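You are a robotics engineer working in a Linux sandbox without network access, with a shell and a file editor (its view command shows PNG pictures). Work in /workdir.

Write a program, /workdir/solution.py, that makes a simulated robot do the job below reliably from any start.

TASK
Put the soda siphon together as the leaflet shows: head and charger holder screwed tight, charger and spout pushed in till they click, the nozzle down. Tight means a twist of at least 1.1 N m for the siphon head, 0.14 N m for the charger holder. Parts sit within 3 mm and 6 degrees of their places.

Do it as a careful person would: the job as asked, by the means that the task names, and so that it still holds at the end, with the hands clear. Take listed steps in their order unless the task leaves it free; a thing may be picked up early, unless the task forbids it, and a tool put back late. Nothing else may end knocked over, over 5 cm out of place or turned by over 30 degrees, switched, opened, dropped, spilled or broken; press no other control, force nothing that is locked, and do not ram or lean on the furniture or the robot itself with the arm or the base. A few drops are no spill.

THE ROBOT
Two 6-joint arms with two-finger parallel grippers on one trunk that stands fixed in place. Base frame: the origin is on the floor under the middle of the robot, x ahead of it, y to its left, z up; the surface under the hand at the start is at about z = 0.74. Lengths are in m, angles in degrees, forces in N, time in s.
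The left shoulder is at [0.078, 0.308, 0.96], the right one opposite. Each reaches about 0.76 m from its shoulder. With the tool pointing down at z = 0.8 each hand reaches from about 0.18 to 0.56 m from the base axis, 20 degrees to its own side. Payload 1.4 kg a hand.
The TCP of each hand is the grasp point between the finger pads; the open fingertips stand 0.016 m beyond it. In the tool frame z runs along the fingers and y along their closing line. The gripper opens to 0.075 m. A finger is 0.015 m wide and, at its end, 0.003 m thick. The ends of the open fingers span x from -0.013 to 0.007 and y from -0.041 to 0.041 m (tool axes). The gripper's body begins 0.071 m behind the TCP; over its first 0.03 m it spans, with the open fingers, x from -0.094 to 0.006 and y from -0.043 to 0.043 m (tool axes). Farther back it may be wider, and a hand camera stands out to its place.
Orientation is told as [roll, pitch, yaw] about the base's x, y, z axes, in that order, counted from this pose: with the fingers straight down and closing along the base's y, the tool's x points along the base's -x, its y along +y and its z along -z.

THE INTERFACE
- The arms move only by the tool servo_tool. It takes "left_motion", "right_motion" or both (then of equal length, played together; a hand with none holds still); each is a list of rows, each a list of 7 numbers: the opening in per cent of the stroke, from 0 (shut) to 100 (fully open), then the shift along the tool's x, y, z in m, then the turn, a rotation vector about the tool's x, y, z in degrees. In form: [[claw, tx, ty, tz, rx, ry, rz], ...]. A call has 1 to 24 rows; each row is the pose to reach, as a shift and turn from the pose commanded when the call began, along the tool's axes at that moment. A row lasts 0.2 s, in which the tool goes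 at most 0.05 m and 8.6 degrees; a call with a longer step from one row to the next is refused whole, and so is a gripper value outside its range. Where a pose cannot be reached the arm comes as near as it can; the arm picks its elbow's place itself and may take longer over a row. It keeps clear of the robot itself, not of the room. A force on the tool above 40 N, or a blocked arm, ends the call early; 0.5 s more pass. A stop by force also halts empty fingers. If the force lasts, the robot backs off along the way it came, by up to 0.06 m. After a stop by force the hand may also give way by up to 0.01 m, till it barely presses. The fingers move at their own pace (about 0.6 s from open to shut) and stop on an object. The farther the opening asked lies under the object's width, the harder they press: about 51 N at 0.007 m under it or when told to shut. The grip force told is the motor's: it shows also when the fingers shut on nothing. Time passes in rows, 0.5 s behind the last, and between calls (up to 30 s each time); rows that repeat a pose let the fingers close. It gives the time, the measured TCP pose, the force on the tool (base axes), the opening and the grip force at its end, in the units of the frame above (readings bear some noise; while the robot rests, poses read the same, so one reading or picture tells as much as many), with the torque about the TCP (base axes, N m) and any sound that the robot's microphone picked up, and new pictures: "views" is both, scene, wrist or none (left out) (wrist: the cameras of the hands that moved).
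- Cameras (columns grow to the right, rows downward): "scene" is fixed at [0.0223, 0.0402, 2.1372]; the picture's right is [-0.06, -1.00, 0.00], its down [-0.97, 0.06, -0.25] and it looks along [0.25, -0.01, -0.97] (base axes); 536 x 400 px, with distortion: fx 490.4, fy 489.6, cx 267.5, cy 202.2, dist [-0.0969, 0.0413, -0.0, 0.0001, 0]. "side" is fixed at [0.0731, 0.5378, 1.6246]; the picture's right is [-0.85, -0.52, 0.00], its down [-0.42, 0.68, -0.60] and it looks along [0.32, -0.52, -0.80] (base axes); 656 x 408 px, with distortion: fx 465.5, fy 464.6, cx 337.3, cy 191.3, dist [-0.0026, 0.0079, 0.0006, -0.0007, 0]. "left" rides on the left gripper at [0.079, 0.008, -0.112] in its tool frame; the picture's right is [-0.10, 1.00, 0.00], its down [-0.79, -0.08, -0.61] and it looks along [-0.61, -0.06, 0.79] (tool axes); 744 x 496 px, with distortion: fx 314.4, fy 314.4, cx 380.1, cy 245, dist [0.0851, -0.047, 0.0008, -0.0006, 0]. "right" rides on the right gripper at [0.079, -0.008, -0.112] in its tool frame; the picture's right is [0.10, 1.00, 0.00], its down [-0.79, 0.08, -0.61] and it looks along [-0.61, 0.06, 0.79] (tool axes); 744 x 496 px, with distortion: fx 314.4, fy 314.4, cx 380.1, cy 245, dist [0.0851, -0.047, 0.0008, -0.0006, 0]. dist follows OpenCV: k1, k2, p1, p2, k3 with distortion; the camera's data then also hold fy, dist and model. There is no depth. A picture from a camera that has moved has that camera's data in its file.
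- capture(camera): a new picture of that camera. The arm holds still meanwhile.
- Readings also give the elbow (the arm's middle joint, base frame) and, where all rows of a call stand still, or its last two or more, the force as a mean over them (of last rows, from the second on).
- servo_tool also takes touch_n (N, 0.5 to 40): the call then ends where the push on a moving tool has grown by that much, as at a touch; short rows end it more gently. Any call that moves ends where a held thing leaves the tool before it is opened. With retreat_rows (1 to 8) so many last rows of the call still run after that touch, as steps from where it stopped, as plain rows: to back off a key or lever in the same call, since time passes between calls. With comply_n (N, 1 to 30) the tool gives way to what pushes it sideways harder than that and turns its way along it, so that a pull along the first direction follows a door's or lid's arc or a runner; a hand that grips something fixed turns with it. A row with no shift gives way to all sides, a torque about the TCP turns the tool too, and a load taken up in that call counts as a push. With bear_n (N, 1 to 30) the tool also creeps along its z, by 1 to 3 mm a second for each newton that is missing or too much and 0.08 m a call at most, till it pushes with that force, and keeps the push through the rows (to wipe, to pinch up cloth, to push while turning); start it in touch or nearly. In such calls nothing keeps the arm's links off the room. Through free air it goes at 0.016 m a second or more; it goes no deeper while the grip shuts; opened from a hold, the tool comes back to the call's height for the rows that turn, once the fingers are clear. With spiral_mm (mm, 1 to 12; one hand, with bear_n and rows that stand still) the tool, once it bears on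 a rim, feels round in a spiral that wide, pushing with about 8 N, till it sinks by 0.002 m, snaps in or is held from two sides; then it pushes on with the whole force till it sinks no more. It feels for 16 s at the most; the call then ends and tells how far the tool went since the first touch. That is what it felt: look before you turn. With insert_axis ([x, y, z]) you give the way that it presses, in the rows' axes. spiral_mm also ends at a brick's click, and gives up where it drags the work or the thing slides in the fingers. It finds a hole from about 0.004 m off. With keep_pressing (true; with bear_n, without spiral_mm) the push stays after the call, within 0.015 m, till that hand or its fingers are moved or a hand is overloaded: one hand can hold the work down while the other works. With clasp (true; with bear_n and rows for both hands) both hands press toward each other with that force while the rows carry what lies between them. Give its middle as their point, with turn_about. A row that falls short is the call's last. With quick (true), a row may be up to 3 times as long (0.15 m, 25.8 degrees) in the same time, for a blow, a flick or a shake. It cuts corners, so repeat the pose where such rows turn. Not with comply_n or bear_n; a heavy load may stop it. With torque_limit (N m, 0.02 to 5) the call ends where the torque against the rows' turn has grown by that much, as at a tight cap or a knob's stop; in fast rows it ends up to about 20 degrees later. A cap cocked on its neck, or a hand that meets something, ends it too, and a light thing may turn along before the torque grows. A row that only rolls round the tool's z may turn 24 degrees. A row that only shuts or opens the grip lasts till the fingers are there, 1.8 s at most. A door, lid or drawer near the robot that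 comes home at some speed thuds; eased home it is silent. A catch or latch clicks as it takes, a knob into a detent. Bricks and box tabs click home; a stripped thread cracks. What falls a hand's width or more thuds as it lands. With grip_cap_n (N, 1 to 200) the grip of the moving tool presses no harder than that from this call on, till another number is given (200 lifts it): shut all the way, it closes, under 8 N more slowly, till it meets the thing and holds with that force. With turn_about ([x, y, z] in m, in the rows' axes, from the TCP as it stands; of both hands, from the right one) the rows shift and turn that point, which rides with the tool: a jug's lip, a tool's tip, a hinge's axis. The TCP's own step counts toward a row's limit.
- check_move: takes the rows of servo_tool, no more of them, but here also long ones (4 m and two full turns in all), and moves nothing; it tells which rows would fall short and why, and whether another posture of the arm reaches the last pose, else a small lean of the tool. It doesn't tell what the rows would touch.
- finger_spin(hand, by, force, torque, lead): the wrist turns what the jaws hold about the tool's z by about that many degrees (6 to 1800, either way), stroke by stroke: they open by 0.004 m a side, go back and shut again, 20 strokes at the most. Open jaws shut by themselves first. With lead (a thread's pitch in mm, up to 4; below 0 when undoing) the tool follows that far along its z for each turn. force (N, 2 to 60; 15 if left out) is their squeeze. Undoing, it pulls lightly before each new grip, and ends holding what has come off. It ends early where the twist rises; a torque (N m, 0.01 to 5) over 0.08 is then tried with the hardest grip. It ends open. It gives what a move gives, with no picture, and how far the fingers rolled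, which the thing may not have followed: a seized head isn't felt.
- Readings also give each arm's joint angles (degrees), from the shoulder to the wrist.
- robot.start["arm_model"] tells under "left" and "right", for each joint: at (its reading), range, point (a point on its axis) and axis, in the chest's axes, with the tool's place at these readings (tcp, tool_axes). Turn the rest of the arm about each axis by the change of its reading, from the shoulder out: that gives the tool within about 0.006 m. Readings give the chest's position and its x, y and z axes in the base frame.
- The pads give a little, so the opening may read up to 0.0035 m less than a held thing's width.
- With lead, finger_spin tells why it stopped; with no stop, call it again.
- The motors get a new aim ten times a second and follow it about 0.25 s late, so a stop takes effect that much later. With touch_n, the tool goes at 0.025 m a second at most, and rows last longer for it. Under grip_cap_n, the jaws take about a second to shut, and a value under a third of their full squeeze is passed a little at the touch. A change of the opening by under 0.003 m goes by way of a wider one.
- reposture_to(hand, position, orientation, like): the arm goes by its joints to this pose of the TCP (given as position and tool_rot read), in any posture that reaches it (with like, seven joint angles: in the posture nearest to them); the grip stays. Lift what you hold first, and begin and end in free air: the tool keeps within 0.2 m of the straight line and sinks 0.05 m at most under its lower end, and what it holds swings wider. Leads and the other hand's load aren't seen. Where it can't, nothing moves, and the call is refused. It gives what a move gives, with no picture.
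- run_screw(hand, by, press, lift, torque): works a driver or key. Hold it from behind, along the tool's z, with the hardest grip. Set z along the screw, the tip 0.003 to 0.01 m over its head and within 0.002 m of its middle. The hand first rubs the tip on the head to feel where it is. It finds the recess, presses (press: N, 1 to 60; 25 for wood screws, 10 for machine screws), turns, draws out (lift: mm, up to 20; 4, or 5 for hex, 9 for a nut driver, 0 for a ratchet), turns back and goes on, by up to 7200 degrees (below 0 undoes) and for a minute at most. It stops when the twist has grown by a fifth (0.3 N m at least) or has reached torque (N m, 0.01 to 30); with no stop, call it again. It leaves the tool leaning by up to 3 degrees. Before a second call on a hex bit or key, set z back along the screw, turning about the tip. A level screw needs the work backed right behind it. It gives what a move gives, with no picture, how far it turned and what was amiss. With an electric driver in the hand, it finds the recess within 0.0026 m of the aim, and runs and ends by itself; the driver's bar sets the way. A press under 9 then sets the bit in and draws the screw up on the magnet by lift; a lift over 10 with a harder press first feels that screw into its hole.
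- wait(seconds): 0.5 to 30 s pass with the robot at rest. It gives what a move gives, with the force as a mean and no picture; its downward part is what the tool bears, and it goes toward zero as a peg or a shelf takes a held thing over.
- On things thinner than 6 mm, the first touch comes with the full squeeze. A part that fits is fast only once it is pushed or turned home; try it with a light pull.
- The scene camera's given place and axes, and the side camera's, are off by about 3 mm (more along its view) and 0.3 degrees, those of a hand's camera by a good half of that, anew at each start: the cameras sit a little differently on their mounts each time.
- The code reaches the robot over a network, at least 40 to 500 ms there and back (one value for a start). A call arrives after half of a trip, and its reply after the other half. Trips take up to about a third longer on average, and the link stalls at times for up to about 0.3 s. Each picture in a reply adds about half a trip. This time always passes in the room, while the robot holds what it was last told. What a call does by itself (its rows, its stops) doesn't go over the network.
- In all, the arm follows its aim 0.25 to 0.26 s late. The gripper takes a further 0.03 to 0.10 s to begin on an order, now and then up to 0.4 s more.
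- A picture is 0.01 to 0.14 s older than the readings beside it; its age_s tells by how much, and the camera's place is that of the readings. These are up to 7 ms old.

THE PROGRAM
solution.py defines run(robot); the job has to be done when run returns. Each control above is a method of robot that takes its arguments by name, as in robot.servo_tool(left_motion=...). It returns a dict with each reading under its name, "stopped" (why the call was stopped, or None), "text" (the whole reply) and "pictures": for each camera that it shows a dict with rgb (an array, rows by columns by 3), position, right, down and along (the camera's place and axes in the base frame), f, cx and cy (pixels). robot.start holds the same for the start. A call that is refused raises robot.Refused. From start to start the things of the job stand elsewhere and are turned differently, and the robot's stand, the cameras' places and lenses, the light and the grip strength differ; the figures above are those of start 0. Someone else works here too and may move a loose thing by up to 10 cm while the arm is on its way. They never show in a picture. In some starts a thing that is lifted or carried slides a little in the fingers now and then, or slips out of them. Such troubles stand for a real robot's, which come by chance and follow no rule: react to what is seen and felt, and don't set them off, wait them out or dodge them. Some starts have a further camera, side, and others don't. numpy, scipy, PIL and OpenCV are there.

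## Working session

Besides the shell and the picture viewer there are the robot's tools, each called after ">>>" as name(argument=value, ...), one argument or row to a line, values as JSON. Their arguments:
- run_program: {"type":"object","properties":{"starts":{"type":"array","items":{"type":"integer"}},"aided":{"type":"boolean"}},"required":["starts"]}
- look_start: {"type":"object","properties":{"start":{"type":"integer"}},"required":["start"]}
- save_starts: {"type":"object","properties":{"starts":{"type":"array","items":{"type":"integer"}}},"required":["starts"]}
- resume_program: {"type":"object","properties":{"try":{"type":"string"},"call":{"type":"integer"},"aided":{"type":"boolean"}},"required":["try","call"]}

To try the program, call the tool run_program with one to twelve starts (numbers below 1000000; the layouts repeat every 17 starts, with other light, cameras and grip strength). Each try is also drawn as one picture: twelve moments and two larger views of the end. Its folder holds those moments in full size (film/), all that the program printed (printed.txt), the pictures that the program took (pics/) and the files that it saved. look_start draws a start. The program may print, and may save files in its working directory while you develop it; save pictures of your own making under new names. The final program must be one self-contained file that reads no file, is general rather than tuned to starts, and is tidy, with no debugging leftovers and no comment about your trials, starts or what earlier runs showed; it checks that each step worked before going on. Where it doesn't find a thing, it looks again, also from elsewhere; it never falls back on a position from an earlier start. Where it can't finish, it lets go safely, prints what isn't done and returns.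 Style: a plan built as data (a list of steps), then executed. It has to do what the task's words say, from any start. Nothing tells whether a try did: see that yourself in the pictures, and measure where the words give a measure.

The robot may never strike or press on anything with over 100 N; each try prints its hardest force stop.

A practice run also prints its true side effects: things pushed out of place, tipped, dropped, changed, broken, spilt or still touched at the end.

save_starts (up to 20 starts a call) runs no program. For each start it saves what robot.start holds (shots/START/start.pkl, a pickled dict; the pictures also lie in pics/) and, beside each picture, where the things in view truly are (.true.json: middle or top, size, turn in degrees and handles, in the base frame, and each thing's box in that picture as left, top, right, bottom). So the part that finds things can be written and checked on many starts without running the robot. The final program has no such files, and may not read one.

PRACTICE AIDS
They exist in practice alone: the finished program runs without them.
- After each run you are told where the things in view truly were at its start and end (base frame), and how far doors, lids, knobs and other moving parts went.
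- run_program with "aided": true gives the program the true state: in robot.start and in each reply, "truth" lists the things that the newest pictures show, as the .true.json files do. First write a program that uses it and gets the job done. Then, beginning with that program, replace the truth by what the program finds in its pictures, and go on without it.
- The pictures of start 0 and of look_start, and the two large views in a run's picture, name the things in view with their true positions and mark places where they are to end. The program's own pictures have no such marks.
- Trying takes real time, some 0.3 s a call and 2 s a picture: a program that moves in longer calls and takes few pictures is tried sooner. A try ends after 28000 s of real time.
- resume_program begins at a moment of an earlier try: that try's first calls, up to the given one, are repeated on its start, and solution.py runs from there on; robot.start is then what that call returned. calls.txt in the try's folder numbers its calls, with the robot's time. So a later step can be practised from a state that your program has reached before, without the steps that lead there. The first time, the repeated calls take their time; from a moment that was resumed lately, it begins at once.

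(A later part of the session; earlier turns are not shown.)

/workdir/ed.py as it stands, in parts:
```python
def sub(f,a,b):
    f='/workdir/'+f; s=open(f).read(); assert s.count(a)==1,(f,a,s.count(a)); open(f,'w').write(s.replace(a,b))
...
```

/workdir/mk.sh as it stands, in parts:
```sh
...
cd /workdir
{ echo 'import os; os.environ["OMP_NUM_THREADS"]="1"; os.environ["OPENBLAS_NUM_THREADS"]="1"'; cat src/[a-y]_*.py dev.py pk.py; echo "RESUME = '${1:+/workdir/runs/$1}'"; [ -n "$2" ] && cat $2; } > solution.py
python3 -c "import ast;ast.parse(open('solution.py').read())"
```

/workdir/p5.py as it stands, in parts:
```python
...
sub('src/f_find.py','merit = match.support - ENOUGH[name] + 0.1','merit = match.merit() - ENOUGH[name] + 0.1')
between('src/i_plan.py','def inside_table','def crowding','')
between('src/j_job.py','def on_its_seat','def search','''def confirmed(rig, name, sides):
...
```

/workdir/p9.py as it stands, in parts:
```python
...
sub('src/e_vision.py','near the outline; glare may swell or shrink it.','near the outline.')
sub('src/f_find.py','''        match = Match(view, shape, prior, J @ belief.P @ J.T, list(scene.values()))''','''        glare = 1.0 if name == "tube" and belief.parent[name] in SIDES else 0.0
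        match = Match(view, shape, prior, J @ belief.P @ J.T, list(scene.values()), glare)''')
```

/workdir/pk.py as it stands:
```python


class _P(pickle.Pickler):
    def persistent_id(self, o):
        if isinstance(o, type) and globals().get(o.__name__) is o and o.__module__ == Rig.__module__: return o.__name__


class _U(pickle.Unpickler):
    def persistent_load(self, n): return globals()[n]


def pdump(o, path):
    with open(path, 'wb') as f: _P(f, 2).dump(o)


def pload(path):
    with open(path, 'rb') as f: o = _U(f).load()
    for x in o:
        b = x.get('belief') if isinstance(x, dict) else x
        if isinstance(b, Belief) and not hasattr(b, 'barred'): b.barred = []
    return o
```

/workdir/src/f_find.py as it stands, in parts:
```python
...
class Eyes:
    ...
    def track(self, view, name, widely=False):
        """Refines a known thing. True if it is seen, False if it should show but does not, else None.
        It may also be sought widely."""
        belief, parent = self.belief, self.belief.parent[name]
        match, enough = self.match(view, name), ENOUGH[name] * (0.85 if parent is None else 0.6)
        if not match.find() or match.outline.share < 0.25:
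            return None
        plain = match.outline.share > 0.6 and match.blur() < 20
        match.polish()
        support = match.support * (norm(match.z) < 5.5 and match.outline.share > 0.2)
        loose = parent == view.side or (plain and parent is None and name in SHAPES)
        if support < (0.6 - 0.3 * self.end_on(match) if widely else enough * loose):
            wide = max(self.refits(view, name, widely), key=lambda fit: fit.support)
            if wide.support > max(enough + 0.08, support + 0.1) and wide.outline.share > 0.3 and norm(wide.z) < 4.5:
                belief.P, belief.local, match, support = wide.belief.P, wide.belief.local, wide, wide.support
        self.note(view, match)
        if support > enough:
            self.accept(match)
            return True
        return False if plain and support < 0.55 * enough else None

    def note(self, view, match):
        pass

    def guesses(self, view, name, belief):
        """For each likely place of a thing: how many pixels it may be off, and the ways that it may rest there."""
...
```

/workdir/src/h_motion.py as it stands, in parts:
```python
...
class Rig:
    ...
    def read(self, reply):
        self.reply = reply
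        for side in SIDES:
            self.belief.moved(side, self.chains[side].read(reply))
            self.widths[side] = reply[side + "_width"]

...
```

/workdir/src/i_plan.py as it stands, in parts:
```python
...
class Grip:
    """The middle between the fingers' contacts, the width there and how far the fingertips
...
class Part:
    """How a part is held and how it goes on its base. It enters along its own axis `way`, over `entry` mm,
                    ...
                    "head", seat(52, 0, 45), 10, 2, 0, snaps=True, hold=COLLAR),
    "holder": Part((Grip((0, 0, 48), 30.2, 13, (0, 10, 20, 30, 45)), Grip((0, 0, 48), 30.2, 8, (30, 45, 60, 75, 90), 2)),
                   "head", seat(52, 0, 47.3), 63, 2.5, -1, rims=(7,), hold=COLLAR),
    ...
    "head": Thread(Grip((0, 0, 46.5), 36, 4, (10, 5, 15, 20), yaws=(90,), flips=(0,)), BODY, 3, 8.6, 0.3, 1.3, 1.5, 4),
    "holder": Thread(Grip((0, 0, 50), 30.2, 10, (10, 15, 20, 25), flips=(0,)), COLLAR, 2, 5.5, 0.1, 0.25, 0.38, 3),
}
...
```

View /workdir/v.png

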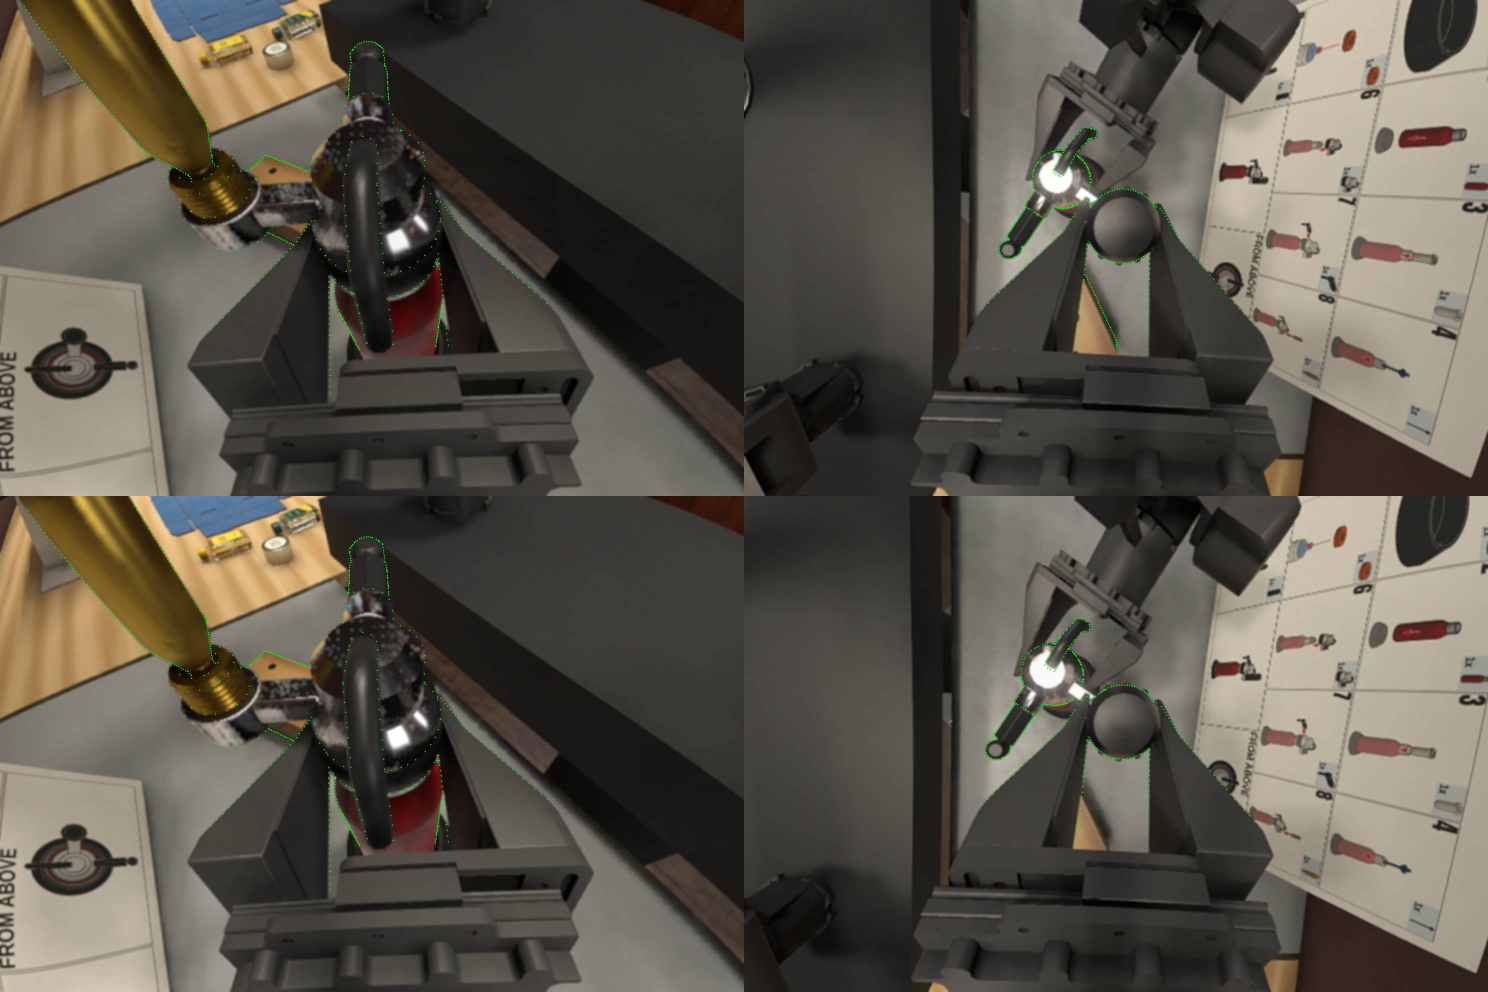

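```bash
cd /workdir; grep -il "crack" runs/*/log.txt runs/*/calls.txt 2>/dev/null | head; for r in 038_start98 038_start91 038_start95; do grep -B7 "WIND holder" runs/$r/log.txt | tail -8 | grep -v "go miss" | sed 's/  */ /g' | cut -c1-260; echo; done; grep -h -o "heard[^;]*" runs/038*/log.txt | sed 's/  */ /g' | cut -c1-60 | sort | uniq -c | sort -rn | head
```

```text
 #626 1262s servo r n2 p[338.9 -93. 999.5] F[-4.3 -3.9 -0.8] T[-0.02, -0.1, 0.03] w29.1/52 
 #627 1267s servo r n17 p[339.4 -94.2 999.2] F[-3.6 -3.4 -0. ] T[0.07, 0.17, 0.1] w29.1/52 {'torque_limit': 0.14} 
 #628 1271s servo r n17 p[336.7 -92.8 999. ] F[-4.5 -3.6 0. ] T[0.07, 0.23, 0.12] w29.1/52 {'torque_limit': 0.14} 
 #629 1275s servo r n17 p[337.3 -92.3 998.8] F[2.5 2.7 3. ] T[0.1, 0.0, 0.09] w29.1/52 {'torque_limit': 0.14} 
 #630 1279s servo r n17 p[337.5 -90.8 998.1] F[ 0.1 -0.4 0.7] T[-0.03, -0.04, 0.04] w29.1/52 {'torque_limit': 0.14} stopped in row 11 (right hand): the torque grew by the amount asked; the commanded pose is now the measured one stopped in row 11 (right hand): 
 #631 1280s servo r n3 p[337.6 -91. 998.1] F[-1. -0.9 0.1] T[0.04, -0.04, 0.4] w29.1/52 
 #632 1282s servo r n3 p[337.6 -91.2 998.1] F[ 0.6 -1.3 0.7] T[-0.04, -0.1, 0.97] w29.1/52 
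 WIND holder plan 230 went 178 twist 0.89 friction 0.08 short -4.6 (177.0, 0.941, 0)

 #619 1296s servo r n2 p[379.7 -49.9 996.2] F[6.3 4. 2.6] T[-0.01, 0.07, 0.02] w28.9/57 
 #620 1300s servo r n17 p[377. -51.3 995.7] F[-0.3 0.4 -0.6] T[0.0, 0.01, -0.02] w28.9/57 {'torque_limit': 0.14} stopped in row 13 (right hand): the torque grew by the amount asked; the commanded pose is now the measured one stopped in row 13 (right hand): the
 #621 1301s servo r n3 p[376.9 -51.2 995.7] F[3.3 0.9 1.6] T[-0.03, 0.0, 0.3] w28.9/57 
 #622 1302s servo r n4 p[377.8 -50.8 995.4] F[6. 3. 4.4] T[-0.06, 0.03, 0.34] w28.9/57 
 #623 1304s servo r n3 p[377.9 -50.8 995.3] F[6.4 2.8 4.1] T[0.0, -0.05, 0.34] w28.9/57 
 #624 1305s servo r n3 p[377.9 -50.5 995.2] F[5.7 2.6 3.9] T[0.06, -0.09, 0.4] w28.9/57 
 #625 1306s servo r n3 p[376.9 -50.5 995.6] F[7. 1.7 4.9] T[0.05, 0.09, 0.93] w28.9/57 
 WIND holder plan 155 went 50 twist 0.86 friction 0.07 short -5.7 (32.0, 0.94, 0)

 #568 1366s servo r n17 p[382. -24.5 997.6] F[-3.4 -2.4 -0.1] T[-0.14, 0.24, -0.14] w29.0/49 {'torque_limit': 0.14} stopped in row 7 (right hand): the torque grew by the amount asked; the commanded pose is now the measured one stopped in row 7 (right hand): th
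 #569 1367s servo r n4 p[381.7 -24.4 997.7] F[3. 1.6 1.9] T[-0.03, 0.01, 0.12] w29.0/50 
 #570 1369s servo r n4 p[382.8 -24.3 997.8] F[6.4 3.9 4.9] T[-0.17, 0.11, 0.11] w29.0/50 
 #571 1371s servo r n4 p[382.6 -24.6 997.8] F[6.7 3.7 4.9] T[-0.19, -0.01, 0.11] w29.0/50 
 #572 1375s servo r n17 p[379.8 -23.4 997.1] F[-4.2 -5.5 -0.2] T[0.07, -0.01, 0.1] w29.0/50 {'torque_limit': 0.14} 
 #573 1381s servo r n17 p[379. -20.8 997.6] F[-5.3 -7.2 -0.4] T[0.05, 0.02, 0.11] w29.0/50 {'torque_limit': 0.14} stopped in row 17 (right hand): the torque grew by the amount asked; the commanded pose is now the measured one stopped in row 17 (right hand): th
 #574 1383s servo r n4 p[378.8 -20.6 997.6] F[-4.7 -7.8 -2.8] T[0.13, -0.16, 0.52] w29.0/49 
 WIND holder plan 145 went 123 twist 0.39 friction 0.13 short -5.8 (89.0, 0.941, 0)

     24 heard: snap
```

```bash
cd /workdir; cat src/a_geom.py
```

```text
import collections
import copy
import dataclasses
import functools
import itertools
import re

import cv2
import numpy as np
from numpy.lib.stride_tricks import sliding_window_view
from scipy.sparse.csgraph import dijkstra
from scipy.spatial import ConvexHull
from scipy.spatial.distance import cdist
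from scipy.spatial.transform import Rotation

MM = 0.001
X, Y, Z = np.eye(3)


# ---------------------------------------------------------------- geometry

def dot(a, b):
    return np.einsum("...i,...i", a, b)


def cross(a, b):
    return a[..., [1, 2, 0]] * b[..., [2, 0, 1]] - a[..., [2, 0, 1]] * b[..., [1, 2, 0]]


def norm(v):
    return np.sqrt(dot(v, v))


def unit(v):
    v = np.asarray(v, float)
    return v / np.maximum(norm(v), 1e-12)[..., None]


def skew(v):
    return cross(np.eye(3), np.asarray(v, float)[..., None, :])


def rot_exp(w):
    angle, K = norm(w)[..., None, None], skew(unit(w))
    return np.eye(3) + np.sin(angle) * K + (1 - np.cos(angle)) * K @ K


def rot_log(R):
    return Rotation.from_matrix(R.reshape(-1, 3, 3)).as_rotvec().reshape(R.shape[:-1])


def turn(axis, degrees):
    return rot_exp(unit(axis) * np.radians(degrees)[..., None])


def angle_about(axis, a, b):
    """The turn about the axis that brings a toward b, in radians."""
    return np.arctan2(dot(axis, cross(a, b)), dot(a, b) - dot(a, axis) * dot(b, axis))


def degrees_between(a, b):
    return np.degrees(np.arctan2(norm(cross(a, b)), dot(a, b)))


def pose(p=(0, 0, 0), R=np.eye(3)):
    T = np.zeros(np.broadcast_shapes(np.shape(p)[:-1], np.shape(R)[:-2]) + (4, 4))
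    T[..., :3, :3], T[..., :3, 3], T[..., 3, 3] = R, p, 1
    return T


def origin(T):
    return T[..., :3, 3]


def axes(T):
    return T[..., :3, :3]


def rotate(R, v):
    return (R @ np.asarray(v, float)[..., None])[..., 0]


def inverse(T):
    R = np.swapaxes(axes(T), -1, -2)
    return pose(-rotate(R, origin(T)), R)


def apply(T, points):
    """Points given in the axes of T (or of each T), in the axes that T is given in."""
    points = np.asarray(points, float)
    if points.ndim == 1:
        return rotate(axes(T), points) + origin(T)
    return points @ np.swapaxes(axes(T), -1, -2) + origin(T)[..., None, :]


def shifted(T, by):
    return pose(origin(T) + by, axes(T))


def nudged(T, twist):
    """T shifted by twist[:3] and turned about its own origin by twist[3:]."""
    return pose(origin(T) + twist[..., :3], rot_exp(twist[..., 3:]) @ axes(T))


def twist_to(A, B):
    return np.concatenate([origin(B) - origin(A), rot_log(axes(B) @ np.swapaxes(axes(A), -1, -2))], -1)


def carry(lever):
    """Maps a twist about a point to the same twist about point + lever."""
    M = np.eye(6)
    M[:3, 3:] = -skew(lever)
    return M


def both(R):
    """Turns both halves of a twist."""
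    return np.kron(np.eye(2), R)


def spread(mm, degrees):
    """The covariance of a twist with these standard deviations."""
    return np.diag(np.r_[np.broadcast_to(mm, 3) * MM, np.radians(np.broadcast_to(degrees, 3))] ** 2)


def orthonormal(R):
    u, _, vt = np.linalg.svd(R)
    return u @ vt


class Lens:
    """A pinhole camera with OpenCV's distortion."""

    def __init__(self, picture):
        self.f = np.array([picture["f"], picture.get("fy", picture["f"])], float)
        self.c = np.array([picture["cx"], picture["cy"]], float)
        self.dist = np.array(picture.get("dist", np.zeros(5)), float)
        self.size = np.array(picture["rgb"].shape[1::-1])

    def pixels(self, points):
        """Pixels of points given in the camera's axes; far outside where they cannot show."""
        depth = points[..., 2]
        x, y = (points[..., i] / np.maximum(depth, 1e-6) for i in (0, 1))
        k1, k2, p1, p2, k3 = self.dist
        r2 = x * x + y * y
        unseen = (depth < 0.01) | (r2 > 1.9)
        r2 = np.minimum(r2, 1.9)
        gain = 1 + r2 * (k1 + r2 * (k2 + r2 * k3))
        uv = np.stack([x * gain + 2 * p1 * x * y + p2 * (r2 + 2 * x * x),
                       y * gain + 2 * p2 * x * y + p1 * (r2 + 2 * y * y)], -1) * self.f + self.c
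        uv[unseen] = -1000.0
        return uv

    def rays(self, uv):
        K = np.array([[self.f[0], 0, self.c[0]], [0, self.f[1], self.c[1]], [0, 0, 1]])
        xy = cv2.undistortPoints(np.asarray(uv, float).reshape(-1, 1, 2), K, self.dist)[:, 0]
        return unit(np.c_[xy, np.ones(len(xy))])

    def inside(self, uv, margin=0):
        return np.all((uv >= margin) & (uv <= self.size - 1 - margin), axis=-1)


# ---------------------------------------------------------------- shapes

def spaced(counts):
    """Spreads so many points over each of some lines: the line and the share of the way for each point."""
    counts = counts.astype(int)
    which = np.repeat(np.arange(len(counts)), counts)
    return which, (np.arange(len(which)) - (np.cumsum(counts) - counts)[which] + 0.5) / counts[which]


class Lathe:
    """A solid of revolution. The profile lists (radius, height, surface) in mm, from the bottom
    outwards and up; each surface is that of the face which ends at its point."""

    def __init__(self, profile, origin=(0, 0, 0), axis=Z):
        self.rz = np.array([p[:2] for p in profile], float) * MM
        self.surface = np.array([SURFACES.index(p[2]) for p in profile[1:]])
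        self.origin, self.axis = np.array(origin, float) * MM, unit(axis)

    def rim_points(self, count=12):
        across = unit(cross(self.axis, X if abs(self.axis[0]) < 0.9 else Y))
        a = np.linspace(0, 2 * np.pi, count, endpoint=False)
        ring = np.outer(np.cos(a), across) + np.outer(np.sin(a), cross(self.axis, across))
        return np.vstack([self.origin + z * self.axis + r * ring for r, z in self.rz])

    def filling(self):
        """Balls along the axis, each as wide as the solid is there, and points round its widest rim."""
        low, high = self.rz[:, 1].min(), self.rz[:, 1].max()
        heights = np.linspace(low, high, int((high - low) / 0.011) + 2)
        inner = np.minimum(heights - low, high - heights)
        outer = [self.rz[np.argmin(np.abs(self.rz[:, 1] - z) - self.rz[:, 0]), 0] for z in heights]
        balls = np.c_[self.origin + heights[:, None] * self.axis, np.minimum(inner, outer)]
        rims = self.rim_points(10).reshape(-1, 10, 3)[[1, self.rz[:, 0].argmax()]].reshape(-1, 3)
        return np.vstack([balls, np.c_[rims, np.zeros(len(rims))]])

    def distance(self, points):
        """Signed distance from the surface."""
        height = (points - self.origin) @ self.axis
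        rho = norm(points - self.origin - height[:, None] * self.axis)
        starts, spans = self.rz[:-1], np.diff(self.rz, axis=0)
        offset = np.c_[rho, height][:, None] - starts
        gap = norm(offset - np.clip(dot(offset, spans) / dot(spans, spans), 0, 1)[..., None] * spans).min(1)
        share = offset[..., 1] / np.where(spans[:, 1] == 0, 1e-12, spans[:, 1])
        crossings = ((share >= 0) & (share < 1) & (share * spans[:, 0] > offset[..., 0])).sum(1)
        return np.where(crossings % 2, -gap, gap)

    def cast(self, eye, rays):
        """Distance and surface of each ray's first hit."""
        e = eye - self.origin
        ez, dz = e @ self.axis, (rays @ self.axis)[:, None]
        r0, z0 = self.rz[:-1].T
        dr, dh = np.diff(self.rz, axis=0).T
        dh = np.where(np.abs(dh) < 2e-5, 2e-5, dh)
        slope = dr / dh
        b0, b1 = r0 + slope * (ez - z0), slope * dz
        a = 1 - dz * dz - b1 * b1
        b = (rays @ e)[:, None] - ez * dz - b0 * b1
        disc = b * b - a * (e @ e - ez * ez - b0 * b0)
        root = np.sqrt(np.maximum(disc, 0))
        best = np.full(disc.shape, np.inf)
        for sign in (-1, 1):
            t = (sign * root - b) / np.where(np.abs(a) < 1e-12, 1e-12, a)
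            s = (ez + t * dz - z0) / dh
            best = np.where((disc > 0) & (t > 0) & (s >= 0) & (s <= 1), np.minimum(best, t), best)
        return best.min(1), self.surface[best.argmin(1)]

    def edges(self, eye, spacing):
        """Points on the creases and on the outline as seen from the eye, with their tangents."""
        e = eye - self.origin
        height = e @ self.axis
        out = e - height * self.axis
        rho, e1 = max(norm(out), 1e-6), unit(out)
        frame = np.array([e1, cross(self.axis, e1), self.axis])
        rings = self.rz[self.rz[:, 0] > 0]
        which, share = spaced(np.maximum(12, 2 * np.pi * rings[:, 0] / spacing))
        (r, z), cos, sin = rings[which].T, np.cos(2 * np.pi * share), np.sin(2 * np.pi * share)
        points, tangents = [np.c_[r * cos, r * sin, z]], [np.c_[-sin, cos, 0 * z]]
        starts, spans = self.rz[:-1], np.diff(self.rz, axis=0)
        facing = (starts[:, 0] + spans[:, 0] / np.where(spans[:, 1] == 0, 1e-9, spans[:, 1]) * (height - starts[:, 1])) / rho
        which, share = spaced(np.maximum(1, norm(spans) / spacing) * (np.abs(facing) < 1))
        (r, z), (dr, dz), cos = (starts[which] + share[:, None] * spans[which]).T, spans[which].T, facing[which]
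        for sin in np.sqrt(1 - cos * cos) * [[-1], [1]]:
            points.append(np.c_[r * cos, r * sin, z])
            tangents.append(unit(np.c_[dr * cos, dr * sin, dz]))
        return np.vstack(points) @ frame + self.origin, np.vstack(tangents) @ frame


class Hull:
    """The convex hull of some corners, given in mm."""

    def __init__(self, corners, surface):
        self.corners = np.array(corners, float) * MM
        hull = ConvexHull(self.corners)
        self.planes, self.surface = hull.equations, SURFACES.index(surface)
        self.lines = np.array([self.corners[np.delete(hull.simplices[i], k)]
                               for i in range(len(hull.simplices)) for k, j in enumerate(hull.neighbors[i])
                               if j > i and self.planes[i, :3] @ self.planes[j, :3] < 0.999])
        self.planes = np.unique(self.planes.round(8), axis=0)

    def rim_points(self):
        return self.corners

    def filling(self):
        points = np.vstack([self.corners, self.edges(None, 0.025)[0]])
        return np.c_[points, np.zeros(len(points))]

    def distance(self, points):
        """Signed distance from the surface; a little short of it off the edges."""
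        return (points @ self.planes[:, :3].T + self.planes[:, 3]).max(1)

    def cast(self, eye, rays):
        rate = rays @ self.planes[:, :3].T
        t = -(self.planes[:, :3] @ eye + self.planes[:, 3]) / np.where(np.abs(rate) < 1e-12, 1e-12, rate)
        enter = np.where(rate < 0, t, -np.inf).max(1)
        leave = np.where(rate < 0, np.inf, t).min(1)
        return np.where((enter < leave) & (enter > 0), enter, np.inf), np.full(len(rays), self.surface)

    def edges(self, eye, spacing):
        spans = self.lines[:, 1] - self.lines[:, 0]
        which, share = spaced(np.maximum(1, norm(spans) / spacing))
        return self.lines[which, 0] + share[:, None] * spans[which], unit(spans)[which]


def ball_around(points):
    centre = (points.min(0) + points.max(0)) / 2
    return np.r_[centre, norm(points - centre).max() * 1.05]


class Shape:
    """Some solids that move as one. The blanks hide what is behind them but give no edges."""

    def __init__(self, *solids, blanks=()):
        self.solids, self.blanks = solids, tuple(blanks)
        rims = [s.rim_points() for s in self.solids + self.blanks]
        self.balls = np.array([ball_around(points) for points in rims])
        *self.centre, self.radius = ball_around(np.vstack(rims))
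        self.filling = np.vstack([s.filling() for s in self.solids + self.blanks])

    def gap(self, T, centres, radii, far):
        """How far some balls are from the shape at the pose T, up to far."""
        gap = np.full(centres.shape[:-1], far)
        radii = np.broadcast_to(radii, gap.shape)
        chosen = np.nonzero(norm(centres - apply(T, self.centre)) < self.radius + far + radii)
        if len(chosen[0]):
            points = apply(inverse(T), centres[chosen])
            gap[chosen] = np.min([s.distance(points) for s in self.solids + self.blanks], 0) - radii[chosen]
        return gap

    def cast(self, T, rays):
        """Distance and surface of the first hit of rays from the origin, with the shape at the pose T."""
        eye, rays = origin(inverse(T)), rays @ axes(T)
        depth, surface = np.full(len(rays), np.inf), np.zeros(len(rays), int)
        towards = self.balls[:, :3] - eye
        clear = dot(towards, towards) - self.balls[:, 3] ** 2
        near = (towards @ rays.T > np.sqrt(np.abs(clear))[:, None]) | (clear < 0)[:, None]
        for i in np.flatnonzero(near.any(1)):
            chosen = np.flatnonzero(near[i])
            d, s = (self.solids + self.blanks)[i].cast(eye, rays[chosen])
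            nearer = d < depth[chosen]
            depth[chosen[nearer]], surface[chosen[nearer]] = d[nearer], s[nearer]
        return depth, surface

    def edges(self, eye, spacing):
        points, tangents = zip(*(s.edges(eye, spacing) for s in self.solids))
        return np.vstack(points), np.vstack(tangents)


def box(xs, ys, zs):
    return [(x, y, z) for x in xs for y in ys for z in zs]
```

```bash
cd /workdir; cat > e.py <<'EOF'
from ed import *
sub('src/i_plan.py','''Part((Grip((0, 0, 48), 30.2, 13, (0, 10, 20, 30, 45)), Grip((0, 0, 48), 30.2, 8, (30, 45, 60, 75, 90), 2)),''',
 '''Part((Grip((0, 0, 48), 30.2, 13, (0, 10, 20, 45)), Grip((0, 0, 48), 30.2, 8, (45, 60, 75, 90), 2)),''')
sub('src/i_plan.py','0.1, 0.25, 0.38, 3)','0.1, 0.25, 0.38, 2)')
sub('src/f_find.py','''        self.note(view, match)
''','')
sub('src/f_find.py','''    def note(self, view, match):
        pass

''','')
sub('mk.sh','cat src/[a-y]_*.py dev.py pk.py;','''cat src/[a-y]_*.py | sed 's/^        if support > enough:/        self.note(view, match)\\n&/'; cat dev.py pk.py;''')
EOF
PYTHONPATH=. python3 e.py; cat src/c_arm.py src/d_belief.py src/g_space.py
```

```text
# ---------------------------------------------------------------- the arms' joints

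SIDES = ("left", "right")
OTHER = {"left": "right", "right": "left"}
OUTWARD = {"left": 1, "right": -1}
JOINTS = [0, 1, 3, 4, 5, 6]
DOWN = np.diag([-1.0, 1.0, -1.0])
WRIST = np.array([-44, 0, -166]) * MM
HAND_WEIGHT_AT = np.array([-40, 0, -120]) * MM


def read_pose(reply, side):
    R = Rotation.from_euler("xyz", reply[side + "_tool_rot"], degrees=True).as_matrix()
    return pose(reply[side + "_position"], R @ DOWN)


class Chain:
    """An arm as its readings count it. All methods take one posture or many."""

    def __init__(self, start, side):
        model = start["arm_model"][side]
        chest = pose(start["chest position"], orthonormal(np.transpose(start["chest axes"])))
        self.side = side
        self.zero, self.limits = np.radians(model["at"])[JOINTS], np.radians(model["range"])[JOINTS]
        self.points = apply(chest, np.array(model["point"])[JOINTS])
        self.axes = unit(np.array(model["axis"])[JOINTS]) @ axes(chest).T
        self.tool = chest @ pose(model["tcp"], orthonormal(np.transpose(model["tool_axes"])))
        self.spins = np.zeros((6, 4, 4))
        self.spins[:, :3, :3], self.spins[:, :3, 3] = skew(self.axes), cross(self.points, self.axes)

    def frames(self, q):
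        """The tool's pose, and the joints' axes and points."""
        angle = (q - self.zero)[..., None, None]
        steps = np.eye(4) + np.sin(angle) * self.spins + (1 - np.cos(angle)) * (self.spins @ self.spins)
        for i in range(1, 6):
            steps[..., i, :, :] = steps[..., i - 1, :, :] @ steps[..., i, :, :]
        R = axes(steps)
        return steps[..., 5, :, :] @ self.tool, rotate(R, self.axes), rotate(R, self.points) + origin(steps)

    def jacobian(self, q):
        T, along, points = self.frames(q)
        return T, np.swapaxes(np.concatenate([cross(along, origin(T)[..., None, :] - points), along], -1), -1, -2)

    def levers(self, q):
        """The lever of the hand's weight about each joint."""
        T, along, points = self.frames(q)
        return dot(cross(apply(T, HAND_WEIGHT_AT)[..., None, :] - points, -Z), along)

    def refine(self, q, goal, rounds=2, damping=1e-3):
        weight = np.array([1, 1, 1, 0.15, 0.15, 0.15])
        for _ in range(rounds):
            T, J = self.jacobian(q)
            Jt = np.swapaxes(J, -1, -2) * weight ** 2
            step = rotate(np.linalg.inv(Jt @ J + damping ** 2 * np.eye(6)) @ Jt, twist_to(T, goal))
            q = q + np.clip(step, -0.05, 0.05)
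        return q

    def solve(self, goal):
        """The elbow-up posture for a pose of the tool, and by how many metres the arm could reach farther."""
        a, p = self.axes, self.points
        wrist0, wrist = apply(self.tool, WRIST), apply(goal, WRIST)
        swing = angle_about(a[0], wrist0 - p[0], wrist - p[0])
        back = rot_exp(-swing[..., None] * a[0])
        wrist, R = rotate(back, wrist - p[0]) + p[0], back @ axes(goal)
        pitch = angle_about(a[1], self.tool[:3, 2], R[..., 2])
        R = rot_exp(-pitch[..., None] * a[1]) @ R
        yaw = angle_about(a[4], self.tool[:3, 2], R[..., 2])
        roll = angle_about(a[5], self.tool[:3, 0], (rot_exp(-yaw[..., None] * a[4]) @ R)[..., 0])
        span = wrist - rotate(rot_exp(pitch[..., None] * a[1]), wrist0 - p[3]) - p[1]
        upper, fore = p[2] - p[1], p[3] - p[2]
        cos = (norm(span) ** 2 - upper @ upper - fore @ fore) / (2 * norm(upper) * norm(fore))
        elbow = np.arccos(np.clip(cos, -1, 1)) - angle_about(a[1], upper, fore)
        lift = angle_about(a[1], upper + rotate(rot_exp(elbow[..., None] * a[1]), fore), span)
        q = self.zero + np.stack([swing, lift, elbow, pitch - lift - elbow, yaw, roll], -1)
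        middle = self.limits.mean(1)
        q = (q - middle + np.pi) % (2 * np.pi) - np.pi + middle
        return self.refine(q, goal, 1, 0.01), norm(upper) + norm(fore) - norm(span)

    def read(self, reply):
        """The joint angles, sharpened by the finer reading of the tool's place."""
        q = np.radians(reply[self.side + "_joint angles"])[JOINTS]
        return self.refine(q, read_pose(reply, self.side), 1, 0.06)


# ---------------------------------------------------------------- what is known of the poses

TABLE = 0.74
MOUNT = pose(np.array([79.1, -8, -112]) * MM,
             orthonormal(np.array([[0.0979, 0.9952, 0], [-0.7871, 0.0772, -0.6119], [-0.609, 0.0601, 0.7909]]).T))
MOUNTS = {"right": MOUNT, "left": np.diag([1, -1, 1, 1]) @ MOUNT @ np.diag([-1, 1, 1, 1])}
BACKLASH = np.radians([-0.13, -0.04, -0.01, 0, -0.06, -0.08])
WANDER = spread(0.8, 0.15)


class Belief:
    """One Kalman filter over the arms' errors and the poses of all things.

    Each entry has six numbers. A pose is held against its parent: the room (None), a hand or another thing.
    A hand is its arm's base, the joints with their offsets and sag, a wander that changes with the posture,
    and the tool's own offset."""

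    def __init__(self, chains):
        self.chains = chains
        kinds = ("", " base", " offset", " sag", " wander", " camera")
        names = [side + kind for side in SIDES for kind in kinds] + list(SHAPES)
        self.slot = {name: slice(6 * i, 6 * i + 6) for i, name in enumerate(names)}
        self.P = np.zeros((6 * len(names),) * 2)
        self.parent, self.local, self.hands, self.barred, self.leeway = {}, {}, {}, [], 0.0
        self.q = {side: chains[side].zero for side in SIDES}
        self.heading = {side: np.zeros(6) for side in SIDES}
        for side in SIDES:
            self.put(side + " base", pose(chains[side].points[0], turn(Y, -0.95)), spread(8, 0.5))
            self.put(side + " offset", np.zeros(6), spread(np.radians(0.35) / MM, 3.5))
            self.put(side + " sag", np.radians([0, 1.1, 0, 4, 9, 0]), np.diag(np.radians([0, 0.8, 0.8, 3, 5, 0]) ** 2))
            self.put(side + " wander", np.zeros(6), WANDER)
            self.put(side, pose(np.array([1.2, 0, -2]) * MM), spread(2, 0.3))
            self.put(side + " camera", MOUNTS[side], spread(1.5, 0.25), side)
        self.first_doubt = self.P.copy()

    def put(self, name, local, cov, parent=None):
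        self.forget(name)
        self.parent[name], self.local[name] = parent, local
        self.P[self.slot[name], self.slot[name]] = cov

    def forget(self, name):
        self.P[self.slot[name]] = self.P[:, self.slot[name]] = 0
        self.local.pop(name, None)
        self.parent.pop(name, None)

    def things(self):
        return [name for name in SHAPES if name in self.local]

    def root(self, name):
        """The hand that carries a thing, or else the thing that stands on the table under it."""
        while name not in SIDES and self.parent[name]:
            name = self.parent[name]
        return name

    def stack(self, name):
        """The thing and all that stands or falls with it."""
        return [other for other in self.things() if self.root(other) == self.root(name)]

    def load(self, side):
        return next((name for name in self.things() if self.parent[name] == side), None)

    def copy(self):
        other = copy.copy(self)
        other.P, other.parent, other.local = self.P.copy(), dict(self.parent), dict(self.local)
        other.q, other.heading, other.hands = dict(self.q), dict(self.heading), dict(self.hands)
        return other

    # -- hands

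    def base(self, side):
        return self.local[side + " base"] @ pose(-self.chains[side].points[0])

    def joint_errors(self, side, q):
        offset = self.local[side + " offset"] + BACKLASH * self.heading[side]
        return offset + self.local[side + " sag"] * self.chains[side].levers(q + offset)

    def arm_at(self, side, q):
        """The true pose of the tool and the true places of the joints at these readings."""
        T, _, points = self.chains[side].frames(q + self.joint_errors(side, q))
        base = self.base(side)
        return nudged(base @ T, self.local[side + " wander"]) @ self.local[side], apply(base, points)

    def posture(self, side, goal):
        """The readings at which the tool truly has this pose, and the room left to the arm's limits in degrees."""
        chain = self.chains[side]
        flange = nudged(goal @ inverse(self.local[side]), -self.local[side + " wander"])
        bent, spare = chain.solve(inverse(self.base(side)) @ flange)
        q = bent - self.joint_errors(side, bent - self.joint_errors(side, bent))
        room = np.degrees(np.minimum(q - chain.limits[:, 0], chain.limits[:, 1] - q).min(-1))
        return q, np.minimum(room, spare / MM - 3)

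    def eased(self, side, goal):
        """The same pose of the tool, leaning by up to 20 degrees where the wrist cannot bend that far."""
        chain, q = self.chains[side], self.posture(side, goal)[0]
        excess = np.clip(q[..., 3] - np.clip(q[..., 3], *(chain.limits[3] + np.radians([8, -8]))), -0.35, 0.35)
        return pose(origin(goal), rot_exp(-chain.frames(q)[1][..., 3, :] * excess[..., None]) @ axes(goal))

    def moved(self, side, q):
        change = q - self.q[side]
        self.heading[side] = np.where(np.abs(change) > np.radians(0.15), np.sign(change), self.heading[side])
        self.q[side] = q
        self.hands.pop(side, None)
        travel = np.degrees(norm(change * [1, 1, 1, 0.7, 0.7, 0.5]))
        keep, slot = np.exp(-travel / 80 - 0.02 * min(travel, 1)), self.slot[side + " wander"]
        self.local[side + " wander"] = self.local[side + " wander"] * keep
        self.P[slot] *= keep
        self.P[:, slot] *= keep
        self.P[slot, slot] += WANDER * (1 - keep ** 2)

    # -- poses

    def pose(self, name):
        if name is None:
            return np.eye(4)
        if name in SIDES:
            if name not in self.hands:
                self.hands[name] = self.arm_at(name, self.q[name])[0]
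            return self.hands[name]
        return self.pose(self.parent[name]) @ self.local[name]

    def linear(self, name):
        """A pose in the room, and how its twist follows from the filter's entries."""
        J = np.zeros((6, len(self.P)))
        if name is None:
            return np.eye(4), J
        if name in SIDES:
            chain, q, base = self.chains[name], self.q[name], self.local[name + " base"]
            bent = q + self.joint_errors(name, q)
            flange, by_joint = chain.jacobian(bent)
            above = nudged(self.base(name) @ flange, self.local[name + " wander"])
            J[:, self.slot[name + " base"]] = carry(origin(above) - origin(base))
            J[:, self.slot[name + " offset"]] = both(axes(base)) @ by_joint
            J[:, self.slot[name + " sag"]] = both(axes(base)) @ by_joint * chain.levers(bent)
            J[:, self.slot[name + " wander"]] = np.eye(6)
        else:
            above, J = self.linear(self.parent[name])
        T = above @ self.local[name]
        J = carry(origin(T) - origin(above)) @ J
        J[:, self.slot[name]] += both(axes(above))
        return T, J

    def relative(self, name, frame):
        """A pose in the axes of another, and how its twist in those axes follows from the entries."""
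        (T, J), (F, K) = self.linear(name), self.linear(frame)
        return inverse(F) @ T, both(axes(F).T) @ (J - carry(origin(T) - origin(F)) @ K)

    def doubt(self, name, frame, point=(0, 0, 0)):
        """The covariance of a point of a thing, in the axes of another."""
        T, J = self.relative(name, frame)
        J = (carry(rotate(axes(T), point)) @ J)[:3]
        return J @ self.P @ J.T

    def loosen(self, name, cov, point=(0, 0, 0)):
        """The thing may have moved about this point of it; cov is given in its parent's axes."""
        M = np.eye(6) if self.local[name].ndim == 1 else carry(-rotate(axes(self.local[name]), point))
        self.P[self.slot[name], self.slot[name]] += M @ cov @ M.T

    def attach(self, name, parent):
        """From now on the thing moves with this parent."""
        local, J = self.relative(name, parent)
        M = np.eye(len(self.P))
        M[self.slot[name]] = J
        self.P = M @ self.P @ M.T
        self.parent[name], self.local[name] = parent, local

    def update(self, J, information, pull):
        """Takes in a measurement with the cost (J x)' information (J x) / 2 - pull' (J x)."""
        PJ = self.P @ J.T
        gain = PJ @ np.linalg.inv(np.eye(len(J)) + information @ J @ PJ)
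        step = gain @ pull
        self.P = self.P - gain @ information @ PJ.T
        self.P, self.hands = (self.P + self.P.T) / 2, {}
        for name, local in self.local.items():
            own = step[self.slot[name]]
            self.local[name] = local + own if local.ndim == 1 else nudged(local, own)

    def tie(self, name, frame, point, at, rows, mm, axis=None, degrees=1.0):
        """A point of the thing lies at the given place of the frame along the frame's axes named by rows;
        axis = (direction in the thing, direction in the frame) makes these two agree as well."""
        T, J = self.relative(name, frame)
        J = carry(rotate(axes(T), point)) @ J
        information, error = np.zeros((6, 6)), np.r_[np.asarray(at) - apply(T, point), 0, 0, 0]
        information[rows, rows] = (np.asarray(mm) * MM) ** -2
        if axis is not None:
            now, wanted = rotate(axes(T), axis[0]), unit(axis[1])
            error[3:] = unit(cross(now, wanted)) * np.radians(degrees_between(now, wanted))
            information[3:, 3:] = (np.eye(3) - np.outer(wanted, wanted)) / np.radians(degrees) ** 2
        self.update(J, information, information @ error)


# ---------------------------------------------------------------- keeping clear

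# Balls (x, y, z, radius) in mm that fill a finger, with y counted from its inner face, and the rest of the hand.
FINGER_BALLS = np.array([
    (-4, 1.3, 14.5, 1.6), (4, 1.3, 14.5, 1.6), (-8.5, 2, 8, 2.2), (3, 2.4, 8, 2.5), (-13.5, 2.5, 0, 2.7), (-5, 3, 0, 3),
    (2, 3.3, 0, 3.3), (-19, 3, -9, 3.2), (-9, 3.8, -9, 4), (1, 4.4, -9, 4.5), (-26, 4, -20, 4.5), (-13, 5, -20, 5.3),
    (-1, 6.5, -20, 6.5), (-36, 5, -33, 5.3), (-20, 7, -33, 7.2), (-3, 9, -33, 9), (-55, 7, -51, 7.5), (-38, 8, -48, 8.5),
    (-22, 10, -48, 10), (-5, 13, -48, 12), (-84, 13, -65, 14), (-62, 13, -63, 13), (-36, 13, -61, 12), (-6, 14, -61, 12)])
BODY_BALLS = np.array([(x, y, -67, 8) for x in (-6, -30) for y in (-24, -8, 8, 24)]
                      + [(x, y, -89, 20) for x in (-16, -44, -74) for y in (-25, 0, 25)]
                      + [(-44, 0, -118, 33), (-44, 0, -150, 35), (15, 0, -125, 13), (48, 0, -125, 13)])
LINK_RADII = np.array([40, 46, 44, 46] + [44] * 5 + [58] + [46] * 4) * MM
# The robot keeps the other arm this much farther away from an elbow.
ELBOW_ROOM = np.array([0] * 5 + [15, 35, 40, 45, 45, 15, 0, 0, 0]) * MM
PLATE = Shape(Hull(box((-150, 162), (-440, 440), (798, 857)), "hand"))
MAST = Shape(rod((-50, 0, 850), (-50, 0, 1500), 42, "hand"))
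SURROUNDINGS = Shape(*(Hull(box((-500, 300), (side * near, side * 1200), (-100, top)), "none")
                       for side in (-1, 1) for near, top in ((465, 60), (550, 130))),
                     *(Hull(box((-20, 300), (side * 480, side * 1200), (0, 270)), "none") for side in (-1, 1)),
                     Hull(box((190, 400), (-1200, 1200), (-100, 1000)), "none"))


def hand_balls(side, width):
    finger = FINGER_BALLS + [0, width / 2 / MM, 0, 0]
    return np.vstack([finger, finger * [1, -1, 1, 1], BODY_BALLS, (87, 8 * OUTWARD[side], -122, 23)]) * MM


def robot_balls(belief, side, q, width, load=None):
    """Centres and radii of balls that fill an arm in these postures: the hand, its load, then the links."""
    T, joints = belief.arm_at(side, q)
    balls = hand_balls(side, width)
    if load is not None:
        shape, local = load
        balls = np.vstack([balls, np.c_[apply(local, shape.filling[:, :3]), shape.filling[:, 3]]])
    wrist = apply(T, WRIST)
    motor = wrist + unit(joints[..., 4, :] - wrist) * 50 * MM
    line = lambda a, b, n: [joints[..., a, :] + s * (joints[..., b, :] - joints[..., a, :]) for s in np.arange(n) / n]
    links = np.stack([wrist, motor, (motor + joints[..., 3, :]) / 2] + line(3, 2, 6) + line(2, 1, 5), -2)
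    return np.concatenate([apply(T, balls[:, :3]), links], -2), np.r_[balls[:, 3], LINK_RADII]


def with_elbow_room(radii):
    return radii + np.pad(ELBOW_ROOM, (len(radii) - len(ELBOW_ROOM), 0))


class Room:
    """The clearances of one arm, with a given opening and load, from everything else."""
    FAR = 0.05

    def __init__(self, belief, widths, side, width=None, without=()):
        self.belief, self.side, self.width = belief, side, widths[side] if width is None else width
        carried = {s: belief.load(s) for s in SIDES}
        loads = {s: (SHAPES[n], belief.local[n]) if n and n not in without else None for s, n in carried.items()}
        self.load = loads[side]
        self.shapes = {n: (SHAPES[n], belief.pose(n)) for n in belief.things()
                       if n not in without and n not in carried.values()}
        self.shapes.update(plate=(PLATE, np.eye(4)), mast=(MAST, np.eye(4)))
        if "leaflet" in belief.local:
            self.shapes["surroundings"] = SURROUNDINGS, pose(origin(belief.pose("leaflet")))
        other = OTHER[side]
        self.other = robot_balls(belief, other, belief.q[other], widths[other], loads[other])
        self.barred = np.reshape([q[side] for barred, q in belief.barred
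                                  if barred == side and effort(q[other], belief.q[other]) < 10], (-1, 6))
        self.names = list(self.shapes) + ["table", "arm", "shoulder", "barred"]

    def gaps(self, q):
        """For each posture, the gap to each of self.names; at most FAR."""
        centres, radii = robot_balls(self.belief, self.side, q, self.width, self.load)
        gaps = [shape.gap(T, centres, radii, self.FAR).min(1) for shape, T in self.shapes.values()]
        gaps.append((centres[..., 2] - radii).min(1) - TABLE)
        theirs, sizes, wide = self.other[0], with_elbow_room(self.other[1]), with_elbow_room(radii)
        reach = (wide + self.FAR)[:, None]
        near = ((centres > (theirs.T - sizes).min(1) - reach) & (centres < (theirs.T + sizes).max(1) + reach)).all(-1)
        apart = np.full(near.shape, np.inf)
        apart[near] = (cdist(centres[near], theirs) - sizes).min(1)
        gaps.append((apart - wide).min(1))
        hand, upper = slice(1 - len(LINK_RADII)), centres[:, -3::2]
        own = np.concatenate([upper, np.tile(self.belief.chains[self.side].points[:2], (len(q), 1, 1))], 1)
        gaps.append((norm(centres[:, None, hand] - own[:, :, None]) - radii[hand]).min((1, 2)) - 47 * MM)
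        gaps.append(((effort(q[:, None], self.barred) - 4) * 3 * MM).min(1, initial=self.FAR))
        return np.minimum(np.transpose(gaps), self.FAR)

    def needs(self, usual, **special):
        """Gaps to keep, in mm: the usual one, or a special one from things named."""
        return np.array([special.get(name, usual + {"arm": 8, "mast": 8}.get(name, 0)) for name in self.names]) * MM


def joint_line(a, b, degrees=2.0):
    count = int(np.degrees(norm((b - a) * [1, 1, 1, 0.6, 0.6, 0.4])) / degrees) + 1
    return a + np.arange(1, count + 1)[:, None] / count * (b - a)


def effort(a, b):
    return np.degrees(norm((b - a) * [1, 1, 1, 0.6, 0.6, 0.4]))


def tool_turns(tilts, azimuths, rolls=(0,)):
    """Turns of the tool: leaning from straight down toward an azimuth, then rolled about the fingers."""
    tilt, azimuth, roll = (a.ravel() for a in np.meshgrid(tilts, azimuths, rolls, indexing="ij"))
    return turn(Z, azimuth) @ turn(Y, -tilt) @ DOWN @ turn(Z, roll)


def route(room, start, goal):
    """Postures that lead clear from one posture to another, or None."""
    belief, side = room.belief, room.side
    ends = belief.arm_at(side, np.array([start, goal]))[0]

    def stations(q, T):
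        shifts = [Z * up for up in (0.04, 0.08, 0.13, 0.19)] + [-T[:3, 2] * back + Z * up for back in (0.05, 0.1)
                                                                for up in (0, 0.06)]
        postures, room_left = belief.posture(side, shifted(T, np.array(shifts)))
        raised = q + np.radians([(0, -12, 0, 0, 0, 0), (0, 0, -18, 0, 0, 0), (0, -20, -10, 10, 0, 0)])
        return [q, *postures[room_left > 1], *np.clip(raised, *(belief.chains[side].limits + [0.03, -0.03]).T)]

    places = np.array([(x, y * OUTWARD[side], z) for x in (0.26, 0.38) for y in (0.12, 0.25, 0.38) for z in (1.0, 1.1)])
    hubs, room_left = belief.posture(side, pose(places[:, None], tool_turns([10, 40], [0])).reshape(-1, 4, 4))
    nodes = np.array([start, goal, *stations(start, ends[0])[1:], *stations(goal, ends[1])[1:], *hubs[room_left > 1]])
    at_ends = room.gaps(np.array([start, goal]))
    for margin in (22, 12, 5):
        full = room.needs(margin)
        needs = lambda q: np.minimum(full, np.min(at_ends[:, None] - 1.5 * MM + 0.3 * MM * np.array(
            [effort(q, start), effort(q, goal)])[..., None], 0))
        usable = (room.gaps(nodes) >= needs(nodes)).all(1)
        cost = np.where(usable & usable[:, None], effort(nodes, nodes[:, None]) + 6, 0)
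        cleared = set()
        for _ in range(120):
            before = dijkstra(cost, indices=0, return_predecessors=True)[1]
            if before[1] < 0:
                break
            chain = [1]
            while chain[0]:
                chain.insert(0, before[chain[0]])
            for a, b in set(zip(chain, chain[1:])) - cleared:
                line = joint_line(nodes[a], nodes[b])
                if (room.gaps(line) < needs(line)).any():
                    cost[a, b] = cost[b, a] = 0
                    break
                cleared.add((a, b))
            else:
                return nodes[chain[1:]]
    return None
```

```bash
cd /workdir; cat > lint.py <<'EOF'
import ast,re,sys,collections,glob
s=''.join(open(f).read() for f in sorted(glob.glob('src/[a-y]_*.py')))
t=ast.parse(s); words=collections.Counter(re.findall(r'[A-Za-z_]\w*',s))
for n in ast.walk(t):
    if isinstance(n,(ast.FunctionDef,ast.ClassDef)):
        if words[n.name]<2: print('unused def',n.name)
        if isinstance(n,ast.FunctionDef):
            loads={x.id for x in ast.walk(n) if isinstance(x,ast.Name) and isinstance(x.ctx,ast.Load)}
            for a in n.args.args:
                if a.arg not in loads and a.arg!='self': print('unused arg',n.name,a.arg)
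            for x in ast.walk(n):
                if isinstance(x,ast.Name) and isinstance(x.ctx,ast.Store) and x.id not in loads and x.id!='_': print('unused local',n.name,x.id)
    if isinstance(n,ast.Attribute) and isinstance(n.ctx,ast.Store) and words[n.attr]<2: print('unused attr',n.attr)
    if isinstance(n,(ast.Import,ast.ImportFrom)):
        for a in n.names:
            if words[a.asname or a.name]<2: print('unused import',a.name)
for n in t.body:
    if isinstance(n,ast.Assign):
        for x in ast.walk(n.targets[0]):
            if isinstance(x,ast.Name) and words[x.id]<2: print('unused global',x.id)
calls=collections.defaultdict(list)
for n in ast.walk(t):
    if isinstance(n,ast.Call): calls[getattr(n.func,'attr',getattr(n.func,'id',None))].append(n)
for n in ast.walk(t):
    if isinstance(n,ast.FunctionDef) and n.args.defaults and n.name!='__init__':
        names=[a.arg for a in n.args.args if a.arg!='self']
        for i,a in enumerate(names):
            if i>=len(names)-len(n.args.defaults) and not any(len(c.args)>i or any(k.arg in (a,None) for k in c.keywords) or any(isinstance(x,ast.Starred) for x in c.args) for c in calls[n.name]): print('default never given',n.name,a)
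attrs={x.attr for x in ast.walk(t) if isinstance(x,ast.Attribute)}
for c in t.body:
    if isinstance(c,ast.ClassDef):
        for f in c.body:
            if isinstance(f,ast.FunctionDef) and f.name not in attrs and f.name[0]!='_': print('unused method',c.name,f.name)
print(collections.Counter(min(len(l)//5*5,140) for l in s.split('\n') if len(l)>115))
for f in sorted(glob.glob('src/[a-y]_*.py')):
    for i,l in enumerate(open(f),1):
        if len(l.rstrip('\n'))>125: print(f,i,len(l)-1)
EOF
python3 lint.py
```

```text
unused arg edges eye
default never given scenery without
default never given joint_line degrees
default never given doubt point
default never given find guess
default never given find reach
default never given travel pace
unused method Lens rays
Counter({115: 36, 120: 26, 125: 12, 130: 2})
src/b_shapes.py 30 127
src/e_vision.py 137 128
src/f_find.py 57 127
src/h_motion.py 37 130
src/h_motion.py 40 132
src/i_plan.py 224 129
src/i_plan.py 314 126
```

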